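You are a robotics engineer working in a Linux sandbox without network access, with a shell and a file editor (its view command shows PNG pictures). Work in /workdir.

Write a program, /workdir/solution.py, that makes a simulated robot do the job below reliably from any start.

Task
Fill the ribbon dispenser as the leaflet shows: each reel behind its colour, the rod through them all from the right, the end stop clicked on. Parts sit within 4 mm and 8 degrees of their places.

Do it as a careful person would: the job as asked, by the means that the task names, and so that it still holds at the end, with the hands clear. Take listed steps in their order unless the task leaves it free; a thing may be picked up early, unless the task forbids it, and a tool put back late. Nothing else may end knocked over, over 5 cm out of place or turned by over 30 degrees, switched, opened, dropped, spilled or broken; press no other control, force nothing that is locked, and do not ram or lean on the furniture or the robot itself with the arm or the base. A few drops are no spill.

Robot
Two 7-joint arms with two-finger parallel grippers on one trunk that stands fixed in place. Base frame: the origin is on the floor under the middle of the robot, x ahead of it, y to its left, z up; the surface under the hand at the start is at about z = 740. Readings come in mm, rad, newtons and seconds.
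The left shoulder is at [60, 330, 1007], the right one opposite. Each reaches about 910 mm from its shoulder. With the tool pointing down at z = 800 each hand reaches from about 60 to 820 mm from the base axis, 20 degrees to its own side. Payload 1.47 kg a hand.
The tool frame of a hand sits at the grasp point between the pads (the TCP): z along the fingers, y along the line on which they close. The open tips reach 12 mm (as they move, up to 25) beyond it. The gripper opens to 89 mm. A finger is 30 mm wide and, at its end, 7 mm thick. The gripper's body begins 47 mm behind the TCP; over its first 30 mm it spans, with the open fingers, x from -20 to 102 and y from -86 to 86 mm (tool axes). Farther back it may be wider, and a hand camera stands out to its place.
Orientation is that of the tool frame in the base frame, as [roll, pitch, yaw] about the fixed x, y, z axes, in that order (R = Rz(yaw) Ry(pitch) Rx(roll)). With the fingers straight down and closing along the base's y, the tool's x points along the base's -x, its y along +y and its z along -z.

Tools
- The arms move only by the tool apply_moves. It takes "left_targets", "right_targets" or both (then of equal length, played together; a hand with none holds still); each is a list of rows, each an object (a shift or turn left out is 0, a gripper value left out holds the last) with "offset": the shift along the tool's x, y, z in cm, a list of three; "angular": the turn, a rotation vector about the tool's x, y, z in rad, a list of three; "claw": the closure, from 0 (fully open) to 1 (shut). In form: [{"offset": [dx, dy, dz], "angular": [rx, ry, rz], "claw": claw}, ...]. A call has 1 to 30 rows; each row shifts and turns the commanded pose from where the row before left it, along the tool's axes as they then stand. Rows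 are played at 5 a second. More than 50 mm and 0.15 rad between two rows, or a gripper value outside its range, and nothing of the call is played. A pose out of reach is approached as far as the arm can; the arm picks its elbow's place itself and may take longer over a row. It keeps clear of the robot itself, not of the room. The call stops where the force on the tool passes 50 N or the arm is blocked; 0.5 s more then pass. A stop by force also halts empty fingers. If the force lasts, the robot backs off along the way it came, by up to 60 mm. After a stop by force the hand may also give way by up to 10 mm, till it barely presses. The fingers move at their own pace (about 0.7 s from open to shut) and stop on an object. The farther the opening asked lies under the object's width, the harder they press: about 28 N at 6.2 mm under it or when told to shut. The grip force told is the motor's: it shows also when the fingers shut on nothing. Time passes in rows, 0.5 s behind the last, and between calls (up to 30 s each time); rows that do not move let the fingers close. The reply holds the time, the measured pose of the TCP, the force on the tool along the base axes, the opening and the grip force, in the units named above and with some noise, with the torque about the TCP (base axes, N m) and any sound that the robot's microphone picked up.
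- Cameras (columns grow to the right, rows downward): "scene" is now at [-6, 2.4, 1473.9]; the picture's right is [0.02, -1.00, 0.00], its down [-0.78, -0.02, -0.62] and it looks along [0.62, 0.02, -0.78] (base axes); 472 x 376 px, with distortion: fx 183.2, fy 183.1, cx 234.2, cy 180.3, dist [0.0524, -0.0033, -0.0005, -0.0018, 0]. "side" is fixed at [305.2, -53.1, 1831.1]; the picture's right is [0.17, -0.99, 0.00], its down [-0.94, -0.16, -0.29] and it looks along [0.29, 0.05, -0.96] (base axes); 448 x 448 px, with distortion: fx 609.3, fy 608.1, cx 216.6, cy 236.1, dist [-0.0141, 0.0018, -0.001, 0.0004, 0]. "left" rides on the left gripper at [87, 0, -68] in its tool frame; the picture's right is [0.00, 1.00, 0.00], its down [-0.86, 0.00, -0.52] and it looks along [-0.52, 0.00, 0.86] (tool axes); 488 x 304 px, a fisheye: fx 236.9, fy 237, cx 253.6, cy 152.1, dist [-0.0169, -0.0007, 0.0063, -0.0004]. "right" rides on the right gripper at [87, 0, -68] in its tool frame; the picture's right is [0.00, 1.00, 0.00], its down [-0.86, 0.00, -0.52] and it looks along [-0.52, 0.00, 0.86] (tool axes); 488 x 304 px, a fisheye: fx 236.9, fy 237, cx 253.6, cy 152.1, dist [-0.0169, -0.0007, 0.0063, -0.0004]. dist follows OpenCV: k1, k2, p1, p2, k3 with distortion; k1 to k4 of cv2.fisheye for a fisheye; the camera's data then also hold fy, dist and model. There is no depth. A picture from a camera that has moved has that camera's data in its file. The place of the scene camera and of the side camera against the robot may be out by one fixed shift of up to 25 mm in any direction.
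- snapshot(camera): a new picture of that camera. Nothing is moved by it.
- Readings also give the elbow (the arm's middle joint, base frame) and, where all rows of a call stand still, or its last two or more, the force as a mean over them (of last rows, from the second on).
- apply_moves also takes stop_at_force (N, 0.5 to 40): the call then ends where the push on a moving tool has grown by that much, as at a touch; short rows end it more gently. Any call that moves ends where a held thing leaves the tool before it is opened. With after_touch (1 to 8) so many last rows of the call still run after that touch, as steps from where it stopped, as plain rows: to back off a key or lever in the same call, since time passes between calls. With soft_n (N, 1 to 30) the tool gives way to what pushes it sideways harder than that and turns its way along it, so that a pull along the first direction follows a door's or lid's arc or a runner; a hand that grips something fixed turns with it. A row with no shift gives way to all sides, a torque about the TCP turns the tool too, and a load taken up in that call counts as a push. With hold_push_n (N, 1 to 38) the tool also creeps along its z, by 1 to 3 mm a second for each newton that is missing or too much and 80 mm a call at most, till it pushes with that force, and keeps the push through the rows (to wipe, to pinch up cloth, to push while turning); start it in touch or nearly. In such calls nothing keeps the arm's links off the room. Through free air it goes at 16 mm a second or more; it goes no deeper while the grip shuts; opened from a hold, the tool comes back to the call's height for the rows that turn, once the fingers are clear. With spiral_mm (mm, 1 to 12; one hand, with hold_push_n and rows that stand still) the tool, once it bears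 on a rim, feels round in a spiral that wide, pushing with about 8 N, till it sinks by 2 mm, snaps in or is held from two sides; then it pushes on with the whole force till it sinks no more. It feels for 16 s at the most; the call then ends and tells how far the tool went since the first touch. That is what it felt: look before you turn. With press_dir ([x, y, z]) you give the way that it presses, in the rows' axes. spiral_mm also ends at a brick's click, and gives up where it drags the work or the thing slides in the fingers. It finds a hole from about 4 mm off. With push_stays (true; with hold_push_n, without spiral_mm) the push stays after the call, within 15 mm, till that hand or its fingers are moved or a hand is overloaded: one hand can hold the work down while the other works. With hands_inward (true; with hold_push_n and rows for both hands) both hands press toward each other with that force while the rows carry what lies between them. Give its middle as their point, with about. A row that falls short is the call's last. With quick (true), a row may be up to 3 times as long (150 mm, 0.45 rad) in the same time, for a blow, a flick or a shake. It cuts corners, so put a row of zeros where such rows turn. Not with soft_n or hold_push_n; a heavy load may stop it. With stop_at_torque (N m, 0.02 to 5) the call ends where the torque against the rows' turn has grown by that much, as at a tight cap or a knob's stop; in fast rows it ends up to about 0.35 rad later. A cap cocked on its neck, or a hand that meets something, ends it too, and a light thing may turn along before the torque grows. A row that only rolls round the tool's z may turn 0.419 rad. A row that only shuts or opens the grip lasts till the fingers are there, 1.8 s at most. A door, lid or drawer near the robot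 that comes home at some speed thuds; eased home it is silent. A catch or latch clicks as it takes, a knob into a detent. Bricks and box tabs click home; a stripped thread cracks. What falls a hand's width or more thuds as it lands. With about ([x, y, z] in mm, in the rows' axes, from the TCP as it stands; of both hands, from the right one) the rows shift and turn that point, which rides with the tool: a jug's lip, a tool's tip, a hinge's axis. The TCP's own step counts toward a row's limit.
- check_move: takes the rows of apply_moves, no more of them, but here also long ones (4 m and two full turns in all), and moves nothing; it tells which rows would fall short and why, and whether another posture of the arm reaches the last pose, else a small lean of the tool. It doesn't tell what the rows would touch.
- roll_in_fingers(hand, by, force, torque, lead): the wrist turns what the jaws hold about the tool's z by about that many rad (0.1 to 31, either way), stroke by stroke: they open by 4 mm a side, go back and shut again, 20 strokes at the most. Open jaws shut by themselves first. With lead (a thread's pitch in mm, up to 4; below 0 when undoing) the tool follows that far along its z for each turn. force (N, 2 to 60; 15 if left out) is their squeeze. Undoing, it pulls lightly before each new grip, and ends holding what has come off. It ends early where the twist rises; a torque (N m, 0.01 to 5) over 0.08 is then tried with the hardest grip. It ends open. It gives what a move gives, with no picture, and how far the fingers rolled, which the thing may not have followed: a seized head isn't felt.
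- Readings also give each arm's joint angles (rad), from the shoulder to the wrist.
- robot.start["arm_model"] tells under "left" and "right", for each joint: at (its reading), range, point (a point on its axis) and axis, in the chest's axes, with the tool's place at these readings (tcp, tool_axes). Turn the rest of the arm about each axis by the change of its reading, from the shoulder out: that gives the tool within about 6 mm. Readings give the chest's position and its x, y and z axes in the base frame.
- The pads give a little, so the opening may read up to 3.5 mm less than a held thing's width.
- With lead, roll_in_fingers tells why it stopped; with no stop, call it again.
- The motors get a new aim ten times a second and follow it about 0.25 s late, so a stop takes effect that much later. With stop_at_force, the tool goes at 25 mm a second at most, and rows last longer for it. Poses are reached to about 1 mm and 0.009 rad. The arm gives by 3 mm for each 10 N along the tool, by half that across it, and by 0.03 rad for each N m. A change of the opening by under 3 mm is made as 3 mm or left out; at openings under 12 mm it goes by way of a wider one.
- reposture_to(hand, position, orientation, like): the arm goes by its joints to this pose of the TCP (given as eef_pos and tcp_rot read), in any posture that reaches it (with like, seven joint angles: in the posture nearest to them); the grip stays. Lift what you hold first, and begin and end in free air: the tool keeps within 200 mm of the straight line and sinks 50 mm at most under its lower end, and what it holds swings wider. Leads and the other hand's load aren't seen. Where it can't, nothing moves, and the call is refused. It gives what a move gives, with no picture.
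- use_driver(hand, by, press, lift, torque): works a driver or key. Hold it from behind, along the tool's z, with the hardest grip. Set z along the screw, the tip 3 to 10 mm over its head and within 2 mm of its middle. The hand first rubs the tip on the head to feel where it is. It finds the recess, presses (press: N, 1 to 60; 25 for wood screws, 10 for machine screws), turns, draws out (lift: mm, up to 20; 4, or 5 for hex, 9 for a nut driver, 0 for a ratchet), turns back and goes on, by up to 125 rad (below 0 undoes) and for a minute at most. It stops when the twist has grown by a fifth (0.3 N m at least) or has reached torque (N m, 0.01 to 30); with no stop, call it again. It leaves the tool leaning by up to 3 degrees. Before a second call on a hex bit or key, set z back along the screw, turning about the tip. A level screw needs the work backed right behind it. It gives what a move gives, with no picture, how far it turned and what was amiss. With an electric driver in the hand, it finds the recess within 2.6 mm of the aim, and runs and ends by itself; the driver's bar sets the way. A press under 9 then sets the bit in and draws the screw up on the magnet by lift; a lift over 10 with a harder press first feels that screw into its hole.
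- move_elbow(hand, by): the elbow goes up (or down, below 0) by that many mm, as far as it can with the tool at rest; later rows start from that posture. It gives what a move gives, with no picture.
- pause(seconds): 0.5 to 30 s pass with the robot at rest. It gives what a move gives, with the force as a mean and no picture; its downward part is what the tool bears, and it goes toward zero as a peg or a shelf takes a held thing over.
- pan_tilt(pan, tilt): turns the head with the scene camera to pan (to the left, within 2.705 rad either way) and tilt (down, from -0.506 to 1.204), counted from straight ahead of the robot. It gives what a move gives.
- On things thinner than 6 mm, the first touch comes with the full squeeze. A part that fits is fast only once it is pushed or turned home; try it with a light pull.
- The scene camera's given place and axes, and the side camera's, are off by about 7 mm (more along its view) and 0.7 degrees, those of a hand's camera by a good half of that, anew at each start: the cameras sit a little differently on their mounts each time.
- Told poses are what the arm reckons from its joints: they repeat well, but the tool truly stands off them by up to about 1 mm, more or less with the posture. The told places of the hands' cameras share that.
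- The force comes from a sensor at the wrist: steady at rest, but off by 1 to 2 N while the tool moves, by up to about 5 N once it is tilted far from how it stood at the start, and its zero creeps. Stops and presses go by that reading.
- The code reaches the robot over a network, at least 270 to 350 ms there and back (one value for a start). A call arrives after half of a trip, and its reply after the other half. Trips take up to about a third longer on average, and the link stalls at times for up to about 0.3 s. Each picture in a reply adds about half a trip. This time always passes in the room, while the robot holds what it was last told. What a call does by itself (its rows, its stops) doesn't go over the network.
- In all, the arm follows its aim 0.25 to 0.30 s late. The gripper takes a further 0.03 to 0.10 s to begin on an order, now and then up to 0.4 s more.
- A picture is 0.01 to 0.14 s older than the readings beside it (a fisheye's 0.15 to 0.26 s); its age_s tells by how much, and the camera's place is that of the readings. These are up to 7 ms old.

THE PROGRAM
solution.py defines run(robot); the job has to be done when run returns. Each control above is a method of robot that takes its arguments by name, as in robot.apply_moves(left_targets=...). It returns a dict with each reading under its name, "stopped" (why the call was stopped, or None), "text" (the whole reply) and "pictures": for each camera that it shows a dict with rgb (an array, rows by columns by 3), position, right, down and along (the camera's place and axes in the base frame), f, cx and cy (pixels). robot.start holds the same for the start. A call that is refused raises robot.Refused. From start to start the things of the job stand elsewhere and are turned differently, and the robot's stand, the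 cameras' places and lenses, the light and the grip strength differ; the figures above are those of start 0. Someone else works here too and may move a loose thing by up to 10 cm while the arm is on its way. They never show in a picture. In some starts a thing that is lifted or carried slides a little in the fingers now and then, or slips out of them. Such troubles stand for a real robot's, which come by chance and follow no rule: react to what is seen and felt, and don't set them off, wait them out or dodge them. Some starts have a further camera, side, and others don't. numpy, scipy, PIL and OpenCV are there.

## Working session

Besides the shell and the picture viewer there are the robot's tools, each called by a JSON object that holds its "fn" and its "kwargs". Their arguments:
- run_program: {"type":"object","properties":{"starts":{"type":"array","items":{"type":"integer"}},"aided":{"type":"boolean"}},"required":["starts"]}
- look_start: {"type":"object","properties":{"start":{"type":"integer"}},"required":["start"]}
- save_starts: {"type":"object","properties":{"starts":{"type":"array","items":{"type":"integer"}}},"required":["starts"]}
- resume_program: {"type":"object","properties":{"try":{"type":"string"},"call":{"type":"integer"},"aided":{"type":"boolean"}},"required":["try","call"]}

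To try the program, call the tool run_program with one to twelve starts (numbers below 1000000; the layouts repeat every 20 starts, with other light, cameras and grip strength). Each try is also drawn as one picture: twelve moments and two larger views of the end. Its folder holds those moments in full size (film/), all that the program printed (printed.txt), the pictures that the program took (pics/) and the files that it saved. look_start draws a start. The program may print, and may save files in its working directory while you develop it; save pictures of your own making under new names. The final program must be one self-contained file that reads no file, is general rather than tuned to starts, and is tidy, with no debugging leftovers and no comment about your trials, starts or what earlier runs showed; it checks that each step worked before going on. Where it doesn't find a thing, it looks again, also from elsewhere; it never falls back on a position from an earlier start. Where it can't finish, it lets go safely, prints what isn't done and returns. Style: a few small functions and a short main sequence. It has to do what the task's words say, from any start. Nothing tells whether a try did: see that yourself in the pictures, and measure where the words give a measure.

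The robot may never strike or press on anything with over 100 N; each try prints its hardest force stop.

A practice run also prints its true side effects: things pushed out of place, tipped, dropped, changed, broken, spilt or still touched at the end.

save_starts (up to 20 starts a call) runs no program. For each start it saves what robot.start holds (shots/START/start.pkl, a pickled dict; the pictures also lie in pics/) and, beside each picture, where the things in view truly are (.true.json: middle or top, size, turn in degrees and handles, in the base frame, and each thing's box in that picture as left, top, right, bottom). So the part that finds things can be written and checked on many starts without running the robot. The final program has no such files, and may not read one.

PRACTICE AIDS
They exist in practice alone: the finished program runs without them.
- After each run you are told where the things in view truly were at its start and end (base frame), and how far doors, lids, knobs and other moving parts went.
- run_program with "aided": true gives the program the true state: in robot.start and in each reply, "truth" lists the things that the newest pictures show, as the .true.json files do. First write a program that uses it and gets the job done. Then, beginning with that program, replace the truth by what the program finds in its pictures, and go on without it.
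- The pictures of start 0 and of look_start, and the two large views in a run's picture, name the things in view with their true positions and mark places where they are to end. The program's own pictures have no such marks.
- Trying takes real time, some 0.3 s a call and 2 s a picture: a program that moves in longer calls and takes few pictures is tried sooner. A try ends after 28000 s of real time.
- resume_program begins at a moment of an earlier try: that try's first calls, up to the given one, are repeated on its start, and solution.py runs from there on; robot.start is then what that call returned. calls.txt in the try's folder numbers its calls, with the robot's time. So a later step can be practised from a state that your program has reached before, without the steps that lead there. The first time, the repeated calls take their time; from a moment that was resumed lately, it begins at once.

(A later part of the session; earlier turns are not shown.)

```bash
cd /workdir/dev; ls; wc -l p_*.py logwrap.py; cat p_geo.py; cat p_see.py
```

```text
base0.py
build.sh
c1.py
cam0.py
e1.py
e2.py
e3.py
e4.py
e5.py
kin.py
lay.py
lib.py
logwrap.py
m1.pkl
m1.py
m2.py
m3.py
p_geo.py
p_hand.py
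p_see.py
p_task.py
rect.py
res.sh
sheet.py
st.py
t1.py
t10.py
t11.py
t12.py
t13.py
t14.py
t2.py
t20.py
t21.py
t22.py
t23.py
t24.py
t25.py
t3.py
t4.py
t5.py
t6.py
t7.py
t8.py
t9.py
   53 p_geo.py
  126 p_hand.py
  268 p_see.py
  386 p_task.py
   65 logwrap.py
  898 total
from collections import namedtuple

import cv2
import numpy as np
from numpy.linalg import inv, norm
from scipy import ndimage
from scipy.optimize import least_squares
from scipy.spatial.transform import Rotation, Slerp

TABLE = 740.0
COLOURS = ['red', 'pink', 'yellow', 'green', 'blue', 'purple']
PITCH = 26.0


# ---------------------------------------------------------------- poses

def frame(place=(0, 0, 0), axes=np.eye(3)):
    pose = np.eye(4)
    pose[:3, :3], pose[:3, 3] = axes, place
    return pose


def shift(x=0.0, y=0.0, z=0.0):
    return frame((x, y, z))


def turn(axis, degrees):
    return frame(axes=Rotation.from_euler(axis, degrees, degrees=True).as_matrix())


def nudge(six):
    return frame(six[:3], Rotation.from_rotvec(np.radians(six[3:])).as_matrix())


def apply(pose, points):
    return np.asarray(points) @ pose[:3, :3].T + pose[:3, 3]


def heading(pose):
    return np.degrees(np.arctan2(pose[1, 0], pose[0, 0]))


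def wrap(degrees):
    return (degrees + 180) % 360 - 180


def gap(a, b):
    """Distance and angle between two poses."""
    angle = Rotation.from_matrix(a[:3, :3].T @ b[:3, :3]).magnitude()
    return norm(a[:3, 3] - b[:3, 3]), np.degrees(angle)


DOWN = turn('y', 180)


# ---------------------------------------------------------------- shapes
# A thing's x axis runs along the rod. An outline lists the edges of its coloured parts as seen
# from an eye: each row holds a point, the edge's direction, the way out of the part, and the tint.

TINTS = {'red': (-1, 11, 0.55), 'pink': (329, 19, 0.25), 'yellow': (49, 11, 0.5), 'green': (128, 32, 0.35),
         'blue': (226, 15, 0.35), 'purple': (268, 24, 0.35), 'brass': (45, 11, 0.42)}
LAYER = {name: i for i, name in enumerate([*TINTS, 'black'])}
X, Y, Z = np.eye(3)
ANGLES = np.linspace(0, 2 * np.pi, 36, endpoint=False)[:, None]
RADIAL = np.cos(ANGLES) * Y + np.sin(ANGLES) * Z


def edge(points, along, out, tint):
    columns = np.broadcast_arrays(points, along, out)
    return np.column_stack([*columns, np.full(len(points), LAYER[tint])])


def ring(x, radius, out, tint):
    return edge(x * X + radius * RADIAL, np.cross(X, RADIAL), out, tint)


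def flanks(xs, radius, eye, tint):
    """The two lines along which a cylinder turns away from the eye."""
    spread = np.arccos(min(1, radius / np.hypot(eye[1], eye[2])))
    angles = np.arctan2(eye[2], eye[1]) + np.array([-spread, spread])
    return [edge(np.outer(xs, X) + radius * out, X, out, tint) for out in np.outer(np.cos(angles), Y) + np.outer(np.sin(angles), Z)]


def rims(profile, eye, tint):
    """The arcs that a convex turned part, given by (x, radius) corners, has in its silhouette."""
    corners = np.array([(profile[0][0], 0), *profile, (profile[-1][0], 0)], float)
    normals = np.diff(corners, axis=0)[:, ::-1] * [-1, 1]
    normals /= norm(normals, axis=1)[:, None]
    arcs = []
    for (x, radius), a, b in zip(profile, normals, normals[1:]):
        first, second = (n[0] * (eye[0] - x) + n[1] * (RADIAL @ eye - radius) > 0 for n in (a, b))
        arcs.append(ring(x, radius, (a + b)[0] * X + (a + b)[1] * RADIAL, tint)[first != second])
    return arcs


def strip_outline(eye):
    steps = np.linspace(-6, 6, 4)
    return [edge([(i - 2.5) * PITCH, -36, 18.7] + out * [10, 9.5, 0] + np.outer(steps, np.cross(Z, out)), np.cross(Z, out), out, tint)
            for i, tint in enumerate(COLOURS) for out in (X, -X, Y, -Y)]


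def reel_outline(eye, tint):
    parts = flanks([-4, 0, 4], 26.5, eye, tint)
    for end in (-1, 1):
        parts.append(ring(end * 8.5, 28, end * X, tint)[RADIAL @ eye > 28 + 0.3 * norm(eye)])
        if end * eye[0] > 10 + 0.3 * norm(eye):
            parts += [ring(end * 10.1, 24.5, RADIAL, tint), ring(end * 10.1, 11, -RADIAL, tint)[::2]]
    return parts


def rod_outline(eye):
    return (rims([(-11, 11), (11, 11)], eye, 'brass') + flanks(np.linspace(-8, 8, 9), 11, eye, 'brass')
            + flanks(np.linspace(25, 192, 40), 4, eye, 'brass') + [rims([(196, 4), (201, 1.5)], eye, 'brass')[1][::3]])


def stop_outline(eye):
    return rims([(-11, 9), (-9, 11), (11, 11)], eye, 'black') + flanks(np.linspace(-8, 10, 10), 11, eye, 'black')


# rests: the ways it can lie on the table; mark: tint, place and radius of a patch that gives it away;
# yaws: the headings to try; slack: how far a lying thing may differ from its rest, per axis
Thing = namedtuple('Thing', 'name outline rests mark yaws slack least')
DISPENSER = Thing('dispenser', strip_outline, [shift(z=TABLE)], ('green', (13, -36, 18.7), 9), range(0, 360, 4), (8, 8, 3, 0, 0, 5), 0.4)
ROD = Thing('rod', rod_outline, [shift(z=TABLE + 28)], ('brass', (0, 0, 0), 11), range(0, 360, 2), (8, 8, 0, 0, 0, 5), 0.38)
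STOP = Thing('end stop', stop_outline, [shift(z=TABLE + 19)], ('black', (0, 0, 0), 11), range(0, 360, 15), (8, 8, 0, 0, 0, 15), 0.6)
REELS = [Thing(tint + ' reel', lambda eye, tint=tint: reel_outline(eye, tint), [shift(z=TABLE + 35)],
               (tint, (0, 0, 0), 22), range(0, 180, 10), (8, 8, 3, 0, 0, 10), 0.35) for tint in COLOURS]


# ---------------------------------------------------------------- pictures

def soft(x):
    return np.clip(0.5 + x, 0, 1)


def sample(image, pixels):
    pixels = pixels.astype(np.float32)
    return cv2.remap(image, pixels[..., 0], pixels[..., 1], cv2.INTER_LINEAR)


class View:
    """One picture of a hand's fisheye camera, sorted into tints."""

    def __init__(self, picture, hand):
        self.hand = hand
        axes = Rotation.from_matrix(np.column_stack([picture['right'], picture['down'], picture['along']]))
        self.told = frame(picture['position'], axes.as_matrix())
        self.focal, self.centre = np.array([picture['f'], picture['fy']]), np.array([picture['cx'], picture['cy']])
        self.lens = np.r_[picture['dist'][::-1], 1]
        rgb = cv2.GaussianBlur(picture['rgb'].astype(np.float32), (0, 0), 0.7)
        grey = (rgb.min(2) > 0.7 * rgb.max(2)) & (rgb.max(2) > 0.5 * np.median(rgb))
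        rgb /= np.median(rgb[grey], axis=0)
        hue, self.saturation, self.value = cv2.split(cv2.cvtColor(rgb, cv2.COLOR_RGB2HSV))
        red, green, blue = cv2.split(rgb)
        self.shades = {'black': self.value, 'brass': (blue + 0.02) / (green + 0.02), None: rgb.min(2)}
        tints = [soft((spread - abs(wrap(hue - middle))) / 4) * soft((self.saturation - least) / 0.1) * soft((self.value - 0.08) / 0.04)
                 for middle, spread, least in TINTS.values()]
        black = (self.value < 0.4) & (red - blue < 0.02 + 0.15 * self.value) & (self.saturation < 0.45)
        black = ndimage.binary_opening(black, iterations=2)
        self.tints = np.array(tints + [ndimage.binary_dilation(black, iterations=3) & (self.value < 0.55)], np.float32)
        blobs = ndimage.label(black)[0]
        self.open = ~ndimage.binary_dilation(np.isin(blobs, blobs[-4][blobs[-4] > 0]), iterations=3)
        self.open[:3] = self.open[-20:] = self.open[:, :3] = self.open[:, -3:] = False

    @property
    def pose(self):
        return self.told @ self.hand.mount

    def project(self, points):
        seen = apply(inv(self.pose), points)
        off = np.hypot(seen[..., 0], seen[..., 1]) + 1e-9
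        angle = np.arctan2(off, seen[..., 2])
        return seen[..., :2] * (angle * np.polyval(self.lens, angle ** 2) / off)[..., None] * self.focal + self.centre

    def on_plane(self, pixel, z):
        way = (pixel - self.centre) / self.focal
        bent = norm(way) + 1e-9
        angle = bent / np.polyval(self.lens, bent ** 2)
        ray = self.pose[:3, :3] @ np.r_[way * np.sin(angle) / bent, np.cos(angle)]
        return self.pose[:3, 3] + ray * (z - self.pose[2, 3]) / min(ray[2], -1e-3)

    def at(self, image, pixels, *layer):
        u, v = np.moveaxis(np.rint(pixels).astype(int), -1, 0)
        return image[(*layer, v.clip(0, self.open.shape[0] - 1), u.clip(0, self.open.shape[1] - 1))]

    def expect(self, thing, pose):
        """Points of the thing's outline, their pixels, the outward normals there, and their tints."""
        rows = np.vstack(thing.outline(apply(inv(pose), self.pose[:3, 3])))
        points = rows[:, :3]
        pixels, ahead, beyond = self.project(apply(pose, [points, points + 0.1 * rows[:, 3:6], points + 0.1 * rows[:, 6:9]]))
        normals = (ahead - pixels)[:, ::-1] * [1, -1]
        normals *= (np.sign((normals * (beyond - pixels)).sum(1)) / (norm(normals, axis=1) + 1e-9))[:, None]
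        return points, pixels, normals, rows[:, 9].astype(int)

    def edges(self, thing, pose, reach):
        """The edges found within reach of the expected ones, and how many of those are not hidden."""
        points, pixels, normals, tints = self.expect(thing, pose)
        steps = np.arange(-reach - 0.5, reach + 1, 0.5)
        line = pixels[:, None] + normals[:, None] * steps[:, None]
        shade = self.shades.get(thing.mark[0], self.shades[None])
        inner, outer = (sample(shade, line + side * normals[:, None]) for side in (-0.75, 0.75))
        rise = outer - inner
        fits = np.maximum(*(self.at(self.tints, line - depth * normals[:, None], tints[:, None]) for depth in (1.5, 2.5)))
        crest = (rise >= np.roll(rise, 1, 1)) & (rise >= np.roll(rise, -1, 1)) & (rise > 0.015 + 0.05 * outer)
        merit = (crest * fits * np.sqrt(abs(rise)) * np.exp(-(steps / reach) ** 2))[:, 1:-1]
        each, best = np.arange(len(points)), merit.argmax(1) + 1
        before, top, after = (rise[each, best + k] for k in (-1, 0, 1))
        offset = steps[best] + 0.25 * (before - after) / np.minimum(before - 2 * top + after, -1e-6)
        found = crest[each, best] & (fits[each, best] > 0.5)
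        return (points[found], (pixels + normals * offset[:, None])[found], normals[found]), (self.at(self.open, pixels) | found).sum()

    def misfit(self, edges, pose):
        points, pixels, normals = edges
        return ((self.project(apply(pose, points)) - pixels) * normals).sum(1)

    def match(self, thing, pose, reach):
        """Slides the outline over the picture; gives the best score and the pose that goes with it."""
        _, pixels, normals, tints = self.expect(thing, pose)
        slides = np.mgrid[-reach:reach + 1:2, -reach:reach + 1:2].reshape(2, -1).T
        inner, outer = (self.at(self.tints, pixels + side * normals + slides[:, None], tints) for side in (-2.5, 2.5))
        scores = (inner - outer).mean(1)
        place = self.on_plane(self.project(pose[:3, 3]) + slides[scores.argmax()], pose[2, 3])
        return scores.max(), frame(place, pose[:3, :3])

    def patches(self, tint, radius, z):
        """The pixels where a patch of this tint and size may lie at this height, the likeliest first."""
        size = 0.6 * radius * self.focal[0] / (self.pose[2, 3] - z)
        layer = self.tints[LAYER[tint]] * self.open
        peaks = cv2.GaussianBlur(layer, (0, 0), size) - cv2.GaussianBlur(layer, (0, 0), 3 * size)
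        v, u = np.nonzero((peaks == ndimage.maximum_filter(peaks, int(3 * size))) & (peaks > 0.12))
        return [np.array([u[i], v[i]]) for i in np.argsort(-peaks[v, u])]


Fix = namedtuple('Fix', 'pose merit count')


def fit(thing, views, pose, slack, reaches=(5, 3, 2)):
    """Moves the thing, by about slack on each of its six axes, till its outline lies on the edges seen."""
    def misfit(x):
        moved = pose @ nudge(x[:6] * slack)
        return np.concatenate([view.misfit(edges, moved) + 0.8 * np.tanh(x[6]) for view, (edges, _) in zip(views, seen)] + [x])

    x = np.zeros(7)
    for reach in reaches:
        seen = [view.edges(thing, pose @ nudge(x[:6] * slack), reach) for view in views]
        x = least_squares(misfit, x, loss='cauchy', f_scale=reach / 4, max_nfev=12).x
    count = (abs(misfit(x)[:-7]) < 0.8).sum()
    return Fix(pose @ nudge(x[:6] * slack), count / max(30, sum(shown for _, shown in seen)), count)


def calibrate(views, pose):
    """Finds how the camera sits on its hand from several views of the colour strip; gives the dispenser's pose."""
    hand = views[0].hand
    rough = [fit(DISPENSER, [view], view.match(DISPENSER, pose, 20)[1], (8, 8, 8, 1, 1, 3)) for view in views]
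    seen = [view.edges(DISPENSER, fix.pose, 2)[0] for view, fix in zip(views, rough)]

    def misfit(x):
        hand.mount = nudge(x[:6] * [4, 4, 4, 0.5, 0.5, 0.5])
        moved = pose @ shift(x[6], x[7]) @ turn('z', x[8])
        return np.concatenate([view.misfit(edges, moved) + x[9] for view, edges in zip(views, seen)] + [x[:6]])

    x = least_squares(misfit, np.zeros(10), loss='soft_l1', f_scale=0.3).x
    error = np.percentile(abs(misfit(x)), 75)
    return pose @ shift(x[6], x[7]) @ turn('z', x[8]), error


CELL = 4
GRID = np.stack(np.meshgrid(np.arange(100, 1000, CELL), np.arange(-700, 700, CELL), [TABLE], indexing='ij'), -1)[:, :, 0]


def cell_of(points):
    index = np.rint((np.asarray(points)[..., :2] - GRID[0, 0, :2]) / CELL).astype(int)
    return tuple(np.moveaxis(index.clip(0, np.array(GRID.shape[:2]) - 1), -1, 0))


def reach_to(mask):
    return ndimage.distance_transform_edt(~mask) * CELL


def thicker_than(mask, radius):
    return reach_to(reach_to(~mask) > radius) <= radius


def covered_cells(views):
    """The cells of the table that no view shows bare."""
    bare = np.zeros(GRID.shape[:2], bool)
    for view in views:
        slope = ndimage.gaussian_gradient_magnitude(np.log(view.value + 0.05), 1)
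        plain = (slope < 0.022) & (view.saturation < 0.2) & (view.value > 0.4) & view.open
        blobs = ndimage.label(ndimage.binary_opening(plain, iterations=2))[0]
        table = blobs == np.bincount(blobs.ravel())[1:].argmax() + 1
        bare |= view.at(ndimage.binary_dilation(table), view.project(GRID))
    return ~bare


def search(thing, view, barred):
    """Every place in the picture where the thing may lie, outside the barred cells."""
    tint, mark, radius = thing.mark
    fixes = []
    for rest in thing.rests:
        z = apply(rest, mark)[2]
        pixels = [pixel for pixel in view.patches(tint, radius, z) if not barred[cell_of(view.on_plane(pixel, TABLE))]]
        for pixel in pixels[:4]:
            place = view.on_plane(pixel, z)
            guesses = [shift(*place) @ turn('z', yaw) @ frame(axes=rest[:3, :3]) @ inv(shift(*mark)) for yaw in thing.yaws]
            score, pose = max((view.match(thing, guess, 8) for guess in guesses), key=lambda pair: pair[0])
            if score > 0.25:
                fixes.append(fit(thing, [view], pose, thing.slack))
    return fixes


def barred_cells(covered):
    """Where nothing of the job can lie: off the table, out of reach, or under something as big as the leaflet."""
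    return (reach_to(thicker_than(covered, 85)) < 6) | (abs(GRID[..., 0] - 540) > 340) | (abs(GRID[..., 1]) > 620)


def best_fix(thing, views, barred):
    """The pose at which the thing shows best in these pictures, or None."""
    scored = [(fix.merit * view.match(thing, fix.pose, 0)[0], fix.pose) for view in views for fix in search(thing, view, barred)]
    score, pose = max(scored, key=lambda pair: pair[0], default=(0, None))
    return pose if score > thing.least else None
```

```bash
cd /workdir/dev; cat p_hand.py
```

```text
# ---------------------------------------------------------------- hands

FULL_WIDTH = 88.8
CRUISE = TABLE + 155


class Hand:
    """One arm: keeps the pose it was last told (aim) and the last readings."""

    def __init__(self, robot, name):
        self.robot, self.name = robot, name
        self.side = 1 if name == 'left' else -1
        self.mount = np.eye(4)
        self.source = None
        self.read(robot.start)
        self.aim = self.pose

    def read(self, reply):
        self.pose = frame(reply[self.name + '_eef_pos'], Rotation.from_euler('xyz', reply[self.name + '_tcp_rot']).as_matrix())
        self.width = reply[self.name + '_width']
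        self.force = np.array(reply[self.name + '_force'])

    def look(self):
        return View(self.robot.snapshot(camera=self.name)['pictures'][self.name], self)

    def from_shoulder(self, pose):
        return pose[:2, 3] - [60, 330 * self.side]

    def bearing(self, pose):
        x, y = self.from_shoulder(pose)
        return np.degrees(np.arctan2(y, x))

    def twist(self, pose):
        """The wrist's turn, 0 to 360 degrees, counted from its stop where the camera faces the shoulder."""
        return (heading(pose @ DOWN) - self.bearing(pose)) % 360

    def facing(self, pose):
        """The pose or its reverse, whichever leaves the camera on this hand's side of a tool that points down on it."""
        return min(pose, pose @ turn('z', 180), key=lambda each: abs(self.twist(each @ DOWN) - 180 - 70 * self.side))

    def between(self, start, goal, step):
        """Poses along the straight way to the goal, turning so that the wrist does not meet its stop."""
        first, last = (self.twist(pose) + self.bearing(pose) for pose in (start, goal))
        tilts = [turn('z', -first) @ start, turn('z', -last) @ goal]
        angle = abs(last - first) + gap(*tilts)[1]
        count = int(max(gap(start, goal)[0] / step, angle / min(7.5, step / 4))) + 1
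        tilt = Slerp([0, 1], Rotation.from_matrix([pose[:3, :3] for pose in tilts]))
        return [shift(*start[:3, 3] + t * (goal - start)[:3, 3]) @ turn('z', first + t * (last - first)) @ frame(axes=tilt(t).as_matrix())
                for t in np.linspace(0, 1, count + 1)[1:]]

    def rows(self, path, step):
        poses = [self.aim]
        for goal in path:
            poses += self.between(poses[-1], goal, step)
        steps = [inv(a) @ b for a, b in zip(poses, poses[1:])]
        return [{'offset': (s[:3, 3] / 10).tolist(), 'angular': Rotation.from_matrix(s[:3, :3]).as_rotvec().tolist()} for s in steps]

    def note(self, reply):
        """Takes in the reply to a move; tells whether the move ran to its end."""
        self.read(reply)
        if reply['stopped'] or 'out of reach' in reply['text']:
            self.aim = self.pose
            return False
        return True

    def move(self, *path, step=40, width=None, **options):
        rows = self.rows(path, step) + [{'offset': [0, 0, 0]}] * 2
        if width is not None:
            rows[0]['claw'] = 1 - width / FULL_WIDTH
        self.aim = path[-1]
        return all(self.note(self.robot.apply_moves(**{self.name + '_targets': rows[i:i + 30]}, **options)) for i in range(0, len(rows), 30))

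    def settle(self, goal, **options):
        """Moves there, and corrects what the readings show to be left over."""
        for _ in range(3):
            if not self.move(goal, **options):
                return False
            if abs(self.pose - goal)[:3, 3].max() < 0.7 and gap(self.pose, goal)[1] < 0.45:
                break
            self.aim = self.pose
        return True

    def travel(self, goal, **options):
        """Goes up, across above everything on the table, and down."""
        lifted = [shift(z=CRUISE - pose[2, 3]) @ pose for pose in (self.aim, goal) if pose[2, 3] < CRUISE - 5]
        return self.move(*lifted, goal, **options)

    def rise(self, by):
        return self.move(shift(z=by) @ self.aim, step=25)

    def feel(self, goal, force, step=5):
        """Moves there slowly and stops at a touch; gives the way that is left."""
        self.move(goal, step=step, stop_at_force=force)
        return gap(self.pose, goal)[0]

    def let_go(self, clearance=18):
        self.grip(min(self.width + clearance, FULL_WIDTH))
        self.source = None

    def put_back(self):
        """Sets down what the fingers still hold, where they took it."""
        if self.source is not None and self.width > 8:
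            self.travel(shift(z=30) @ self.source, step=25)
            self.feel(self.source, 3)
            self.let_go()
        self.source = None

    def grip(self, width):
        self.note(self.robot.apply_moves(**{self.name + '_targets': [{'claw': 1 - width / FULL_WIDTH}]}))

    def lookout(self, x=500, y=340):
        return shift(x, y * self.side, TABLE + 250) @ turn('z', -90 * self.side) @ turn('y', 15) @ DOWN

    def unfold(self):
        pose = self.lookout()
        self.read(self.robot.reposture_to(hand=self.name, position=pose[:3, 3].tolist(), like=[0.2, 0, -0.1, 1.9, 0.25, 1.2, 1.57],
                                          orientation=Rotation.from_matrix(pose[:3, :3]).as_euler('xyz').tolist()))
        self.aim = self.pose

    def retire(self):
        if gap(self.aim, self.lookout())[0] > 5:
            self.travel(self.lookout())
        if self.width < FULL_WIDTH - 5:
            self.grip(FULL_WIDTH)
```

```bash
cd /workdir/dev; sed -n 1,330p p_task.py
```

```text
# ---------------------------------------------------------------- the job

AXLE = shift(0, 8, 60)
CHEEK = 88.5
ROD_HOME = AXLE @ shift(CHEEK + 11) @ turn('z', 180)
ROD_TIP = np.array([201, 0, 0])
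STOP_HOME = AXLE @ shift(-CHEEK - 11.5, 0, -0.5)
FOOTPRINT = np.mgrid[-88:89:16, -52:53:13, :1].reshape(3, -1).T


class Failed(Exception):
    """A step did not work; it may be tried again."""


def need(condition, what):
    if not condition:
        raise Failed(what)


def cells_within(pose, half_x, half_y):
    return (abs(apply(inv(pose), GRID)[..., :2]) < [half_x, half_y]).all(-1)


def slot_of(reel):
    return shift((REELS.index(reel) - 2.5) * PITCH, 8, 58)


def standing(pose):
    return shift(z=TABLE - pose[2, 3]) @ pose


def close_to(a, b, distance, angle):
    return np.less(gap(a, b), (distance, angle)).all()


class Job:
    def __init__(self, robot):
        self.robot = robot
        self.left, self.right = self.hands = Hand(robot, 'left'), Hand(robot, 'right')
        self.views, self.covered, self.barred, self.dispenser = [], None, None, None

    def attempt(self, step, *arguments):
        """Runs a step; if it fails, frees the hands, forgets what was seen, and runs it again."""
        for _ in range(5):
            try:
                step(*arguments)
                return True
            except (Failed, self.robot.Refused) as trouble:
                print(f'Trouble: {trouble}.')
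                self.clear_hands()
                self.views = []
        return False

    def clear_hands(self):
        for hand in sorted(self.hands, key=lambda hand: hand.source is not None):
            hand.put_back()
            hand.retire()

    # -- finding and taking things

    def survey(self, x):
        self.clear_hands()
        self.views = []
        for hand in self.hands:
            for y in (340, 180, 20):
                hand.travel(hand.lookout(x, y))
                self.views.append(hand.look())
            hand.retire()
        self.covered = covered_cells(self.views)
        self.barred = barred_cells(self.covered)
        pose = self.spot(DISPENSER, self.views)
        self.dispenser = self.dispenser if pose is None else standing(pose)

    def spot(self, thing, views):
        trough = thing is STOP and cells_within(self.dispenser, 95, 56)
        return best_fix(thing, views, self.barred | trough)

    def find(self, thing):
        """Where the thing lies by the last survey, or else by a new one from another place."""
        pose = self.spot(thing, self.views) if self.views else None
        for x in (500, 430, 560):
            if pose is None:
                self.survey(x)
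                pose = self.spot(thing, self.views)
        need(pose is not None, f'the {thing.name} is not to be seen')
        return pose

    def recheck(self, thing, view, pose):
        """Where the thing is in a new picture: at about the same place, or else anywhere in it."""
        fix = fit(thing, [view], view.match(thing, pose, 16)[1], thing.slack)
        pose = fix.pose if fix.merit > 0.5 else self.spot(thing, [view])
        need(pose is not None, f'the {thing.name} is no longer where it was')
        return pose

    def track_dispenser(self, view):
        """Follows small shifts of the dispenser; tells whether it was seen."""
        fix = fit(DISPENSER, [view], self.dispenser, (3, 3, 0, 0, 0, 1))
        if fix.count > 26:
            self.dispenser = fix.pose
        return fix.count > 8

    def inspect(self, hand):
        """Looks at the whole dispenser from above."""
        hand.travel(hand.facing(self.dispenser @ shift(-30 * hand.side, 0, 190)) @ DOWN, step=30)
        view = hand.look()
        self.dispenser = standing(self.recheck(DISPENSER, view, self.dispenser))
        self.track_dispenser(view)
        return view

    def shows(self, view, thing, home):
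        """Whether the picture shows the thing at its place in the dispenser."""
        fix = fit(thing, [view], self.dispenser @ home, (2, 2, 0, 0, 0, 2))
        return fix.count > 16 and close_to(fix.pose, self.dispenser @ home, 4, 8)

    def reach_for(self, hand, thing, grasp, width):
        """Brings the open fingers round the thing, looking again and again on the way; gives its pose."""
        pose = self.find(thing)
        for _ in range(4):
            for height, leeway in ((110, 15), (40, 6), (0, 4)):
                goal = shift(z=height) @ grasp(pose)
                if height > 100:
                    need(hand.travel(goal, width=width), f'the {thing.name} is out of reach')
                else:
                    hand.settle(shift(z=36) @ grasp(pose))
                arrived = height > 0 or hand.feel(goal, 5, step=8) < 3
                before, pose = pose, self.recheck(thing, hand.look(), pose)
                if not arrived or gap(before, pose)[0] > leeway:
                    break
            else:
                return pose
        raise Failed(f'the fingers do not get round the {thing.name}')

    def take(self, hand, thing, grasp, size):
        """Picks the thing up; gives its pose in the hand."""
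        pose = self.reach_for(hand, thing, grasp, size + 22)
        hand.grip(0)
        held, hand.source = inv(hand.pose) @ pose, hand.aim
        need(abs(hand.width - size) < 4, f'the {thing.name} is not in the fingers')
        hand.rise(CRUISE - hand.aim[2, 3])
        self.check_grip(hand, thing, size)
        return held

    def check_grip(self, hand, thing, size):
        need(abs(hand.width - size) < 4, f'the {thing.name} has slipped from the fingers')

    def line_up(self, hand, thing, size, held, place):
        """Brings the held thing to a place by the dispenser, and looks till neither has shifted; gives its pose in the hand."""
        hand.travel(shift(z=25) @ self.dispenser @ place @ inv(held), step=30)
        for looks in range(5):
            self.check_grip(hand, thing, size)
            view = hand.look()
            fix = fit(thing, [view], view.match(thing, hand.pose @ held, 30)[1], (5, 2, 5, 0, 8, 3), (8, 5, 3, 2))
            need(fix.merit > 0.5, f'the {thing.name} sits askew in the fingers')
            held = inv(hand.pose) @ fix.pose
            if not self.track_dispenser(view):
                self.inspect(hand)
                hand.travel(shift(z=25) @ self.dispenser @ place @ inv(held), step=30)
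            elif close_to(fix.pose, self.dispenser @ place, 1.3, 2):
                break
            else:
                hand.settle(self.dispenser @ place @ inv(held), step=15)
        return held

    # -- the dispenser

    def parking_places(self, room, stop):
        """Places with room for the dispenser and the hands, its strip toward the robot; the handiest first."""
        places = []
        for x, y, yaw in np.mgrid[400:590:12, -80:121:12, -20:21:10].reshape(3, -1).T:
            pose = shift(x, y, TABLE) @ turn('z', yaw - 90)
            spare = room[cell_of(apply(pose, FOOTPRINT))].min()
            hemmed = self.barred[cell_of(apply(pose, [(along, 66, 0) for along in range(-150, 330, 30)]))].any()
            points = apply(inv(self.left.facing(stop)) @ pose, FOOTPRINT)
            crowded = (abs(points[:, :2] + [40, 0]) < [72, 96]).all(1).any()
            if spare > 12 and not hemmed and not crowded:
                cost = ((x - 490) / 90) ** 2 + ((y - 20) / 90) ** 2 + (yaw / 15) ** 2 + max(0, 28 - spare) / 6
                places.append((cost + gap(pose, self.dispenser)[0] / 150, pose))
        need(places, 'there is no room for the dispenser')
        return [pose for _, pose in sorted(places, key=lambda pair: pair[0])]

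    def plan_carry(self, hand, room, goals):
        """The grip and the way to a parking place: just above the table if it is clear, else over the other things."""
        start = self.dispenser
        roomy = GRID[np.unravel_index(np.argmax(np.minimum(room, 115) - norm(GRID - start[:3, 3], axis=-1) / 20), room.shape)]
        for lift, goal in [(10, goal) for goal in goals[:60]] + [(78, goals[0])]:
            hold = min((shift(0, 8, 42.5) @ turn('z', flip) @ DOWN for flip in (0, 180)),
                       key=lambda hold: max(abs(hand.twist(pose @ hold) - 180) for pose in (start, goal)))
            for place in (goal[:3, 3], start[:3, 3], roomy):
                way = [pose @ hold for pose in (start, frame(place, start[:3, :3]), frame(place, goal[:3, :3]), goal)]
                poses = [pose for a, b in zip(way, way[1:]) for pose in hand.between(a, b, 30)]
                if lift > 10 or all(room[cell_of(apply(pose @ inv(hold), FOOTPRINT))].min() > 4 for pose in poses):
                    return hold, [shift(z=lift) @ pose for pose in way[1:]], goal

    def park(self):
        """Stands the dispenser where both hands reach it, with its strip toward the robot."""
        self.dispenser = standing(self.find(DISPENSER))
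        room = reach_to(thicker_than(self.covered & ~cells_within(self.dispenser, 118, 68), 10))
        goals = self.parking_places(room, self.find(STOP))
        if any(close_to(goal, self.dispenser, 12, 7) for goal in goals[:80]):
            return
        hand = self.left if self.dispenser[1, 3] > 0 else self.right
        hold, way, goal = self.plan_carry(hand, room, goals)
        pose = standing(self.reach_for(hand, DISPENSER, lambda pose: standing(pose) @ hold, FULL_WIDTH))
        need(close_to(pose, self.dispenser, 15, 5), 'the dispenser has been moved')
        hand.grip(0)
        if 45 < hand.width < 62 and hand.move(shift(z=way[0][2, 3] - hand.aim[2, 3]) @ hand.aim, *way, step=15):
            self.dispenser = goal
        if hand.width > 45:
            hand.move(shift(z=TABLE + 42.5 - hand.aim[2, 3]) @ hand.aim, step=8)
        hand.grip(FULL_WIDTH)
        hand.rise(110)
        self.dispenser = standing(self.recheck(DISPENSER, hand.look(), self.dispenser))
        hand.retire()
        need(close_to(self.dispenser, goal, 20, 10), 'the dispenser did not arrive')

    def calibrate(self, hand):
        self.clear_hands()
        self.inspect(hand)
        views = []
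        for yaw, pitch, roll in ((0, 0, 0), (-35, 20, 0), (0, 0, 25), (35, 20, 0), (0, -15, 0)):
            strip = hand.facing(self.dispenser @ shift(0, -36, 19))
            hand.travel(strip @ turn('z', yaw) @ turn('x', roll * hand.side) @ turn('y', -pitch) @ DOWN @ shift(z=-135))
            views.append(hand.look())
        pose, error = calibrate(views, self.dispenser)
        need(error < 0.7, f'the {hand.name} camera does not see the strip steadily')
        self.dispenser = pose

    # -- the reels

    def load(self, hand, reel):
        """Stands a reel in the slot behind its colour."""
        inward = {0: 5, 5: 5, 3: 0}.get(REELS.index(reel), 3)

        def grasp(pose):
            lean = np.clip((norm(hand.from_shoulder(pose)) - 620) / 6, 0, 15)
            return hand.facing(pose) @ turn('x', lean * hand.side) @ shift(inward, 0, 14) @ DOWN

        held = self.take(hand, reel, grasp, 56)
        held = held @ turn('z', 0 if (DOWN @ held)[0, 0] > 0 else 180)
        held = held @ turn('x', -Rotation.from_matrix((DOWN @ held)[:3, :3]).as_euler('xyz', degrees=True)[0])
        slot = slot_of(reel) @ turn('z', 90 - 90 * hand.side)
        for _ in range(3):
            held = self.line_up(hand, reel, 56, held, shift(z=58) @ slot)
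            short = hand.feel(shift(z=-1) @ self.dispenser @ slot @ inv(held), 4)
            if short < 10:
                break
            self.inspect(hand)
        need(short < 10, f'the {reel.name} does not go into its slot')
        hand.let_go(11)
        hand.rise(80)
        view = hand.look()
        need(self.track_dispenser(view) and self.shows(view, reel, slot), f'the {reel.name} is not in its slot')

    # -- the rod

    def sight_rod(self, held):
        """Measures the held rod and the dispenser from above and from the front with the left camera."""
        self.check_grip(self.right, ROD, 22)
        views = []
        for roll in (0, 38):
            self.left.travel(self.dispenser @ shift(95, 0, 60) @ turn('x', roll) @ DOWN @ shift(z=-125))
            views.append(self.left.look())
        self.dispenser = standing(self.recheck(DISPENSER, views[0], self.dispenser))
        self.dispenser = fit(DISPENSER, views, self.dispenser, (3, 3, 0, 0, 0, 1)).pose
        guesses = [self.right.pose @ held @ turn('y', droop) for droop in (0, 4, -4, 8, 12)]
        fix = max((fit(ROD, views, guess, (3, 2, 4, 0, 3, 2), (14, 7, 3, 2)) for guess in guesses), key=lambda fix: fix.count)
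        need(fix.merit > 0.45, 'the rod sits askew in the fingers')
        return inv(self.right.pose) @ fix.pose

    def steer_rod(self, held, outside, aside=0.0, up=0.4):
        """Holds the rod on its line, this far from home, and trims where its tip points."""
        hand = self.right
        rod = self.dispenser @ ROD_HOME @ shift(-outside) @ nudge(np.degrees([0, 0, 0, 0, -up, aside]) / ROD_TIP[0])
        hand.settle(rod @ inv(held), step=10)
        for _ in range(3):
            miss = (apply(inv(rod) @ hand.pose @ held, ROD_TIP) - ROD_TIP) * [0, 1, 1]
            if norm(miss) > 0.8:
                hand.move(shift(*rod[:3, :3] @ -miss) @ hand.aim)

    def push_rod(self, held, outside, force, step):
        """Slides the rod along the dispenser till it is this far from home; tells whether it got there."""
        way = apply(inv(self.dispenser @ ROD_HOME) @ self.right.pose, held[:3, 3])[0] + outside
        return self.right.feel(shift(*self.dispenser[:3, 0] * way) @ self.right.aim, force, step) < 4

    def pass_reels(self, held):
        """Takes the rod on from the first cheek through the reels and the second cheek."""
        self.left.travel(self.dispenser @ shift(-70, 0, 175) @ DOWN)
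        if self.push_rod(held, 30, 4, 5):
            for aside, up in ((0, 0.6), (0, 3), (2.5, 1), (-2.5, 1), (0, -2)):
                self.steer_rod(held, 30, aside, up)
                if self.push_rod(held, 12, 3.5, 2):
                    self.push_rod(held, -2, 3.5, 2)
                    return True
        return False

    def thread(self):
        """Pushes the rod through both cheeks and all reels from the right."""
        hand = self.right
        self.left.retire()
        held = self.take(hand, ROD, lambda pose: pose @ shift(-6, 0, 17) @ DOWN, 22)
        ready = self.dispenser @ ROD_HOME @ shift(-204) @ inv(held)
        hand.travel(shift(z=35) @ ready, step=20)
        hand.feel(ready, 3, step=8)
        for _ in range(8):
            before, held = held, self.sight_rod(held)
            self.steer_rod(held, 198)
            if close_to(before, held, 5, 2):
                if self.push_rod(held, 176, 2.5, 2) and self.pass_reels(held):
                    break
                self.push_rod(held, 202, 10, 5)
        else:
            raise Failed('the rod does not go through')
        hand.let_go()
        hand.rise(90)
        view = hand.look()
        need(self.track_dispenser(view) and self.shows(view, ROD, ROD_HOME), 'the rod is not home')

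    # -- the end stop

    def squeeze(self, limit):
        """Both hands press toward each other, harder step by step, and ease off; tells whether something snapped."""
        def press(distance, count):
            rows = [{'offset': [-distance / 10, 0, 0]}] * count + [{'offset': [0, 0, 0]}] * 3
            reply = self.robot.apply_moves(left_targets=rows, right_targets=rows)
            for hand in self.hands:
                hand.read(reply)
            return reply
```

```bash
cd /workdir/dev; sed -n 330,800p p_task.py
```

```text
        free, steps, snapped = self.left.force, 0, False
        while not snapped and steps < 22 and norm(self.left.force - free) < limit:
            snapped = 'snap' in press(2.2, 1)['text']
            steps += 1
        return 'snap' in press(-2.2, steps)['text'] or snapped

    def back_up(self, hand, home):
        """Sets the shut fingers against the outer end of the knob or the stop."""
        goal = self.dispenser @ home @ shift(-20, 0, 16) @ DOWN
        hand.settle(goal @ shift(14), width=0)
        hand.feel(goal, 2.5, step=2)

    def cap(self):
        """Slides the end stop on the rod's tip and presses it home against the other hand."""
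        hand = self.left
        self.clear_hands()
        held = self.take(hand, STOP, lambda pose: hand.facing(pose) @ shift(-8, 0, 18.5) @ DOWN, 22)
        held = held @ turn('z', 0 if (DOWN @ held)[0, 0] > 0 else 180)
        self.inspect(hand)
        self.right.travel(self.dispenser @ ROD_HOME @ shift(-40, 0, 50) @ DOWN, width=0)
        self.back_up(self.right, ROD_HOME)
        for _ in range(3):
            held = self.line_up(hand, STOP, 22, held, STOP_HOME @ shift(-22))
            short = hand.feel(self.dispenser @ STOP_HOME @ inv(held), 3, step=3)
            if short < 5:
                break
            hand.move(hand.aim @ shift(12), step=5)
            self.inspect(hand)
        need(short < 5, 'the end stop does not go on the rod')
        snapped = self.squeeze(LIM)
        hand.let_go(14)
        if not snapped:
            hand.move(hand.aim @ shift(28), step=8)
            self.back_up(hand, STOP_HOME)
            snapped = self.squeeze(42)
        for each in self.hands:
            each.move(each.aim @ shift(8), step=5)
            each.rise(80)
        self.right.retire()
        view = self.inspect(hand)
        need(snapped and self.shows(view, STOP, STOP_HOME), 'the end stop has not clicked on')

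LIM = 15

def run(robot):
    job = Job(robot)
    steps = [('turn the dispenser to the robot', job.park)]
    for hand, reels in ((job.left, REELS[:3]), (job.right, REELS[:2:-1])):
        hand.unfold()
        steps.append((f'calibrate the {hand.name} camera', job.calibrate, hand))
        steps += [(f'load the {reel.name}', job.load, hand, reel) for reel in reels]
    steps += [('thread the rod', job.thread), ('click the end stop on', job.cap)]
    while steps and job.attempt(*steps[0][1:]):
        steps.pop(0)
    job.clear_hands()
    print('Not done: ' + ', '.join(step[0] for step in steps) + '.' if steps else 'The dispenser is filled.')
```

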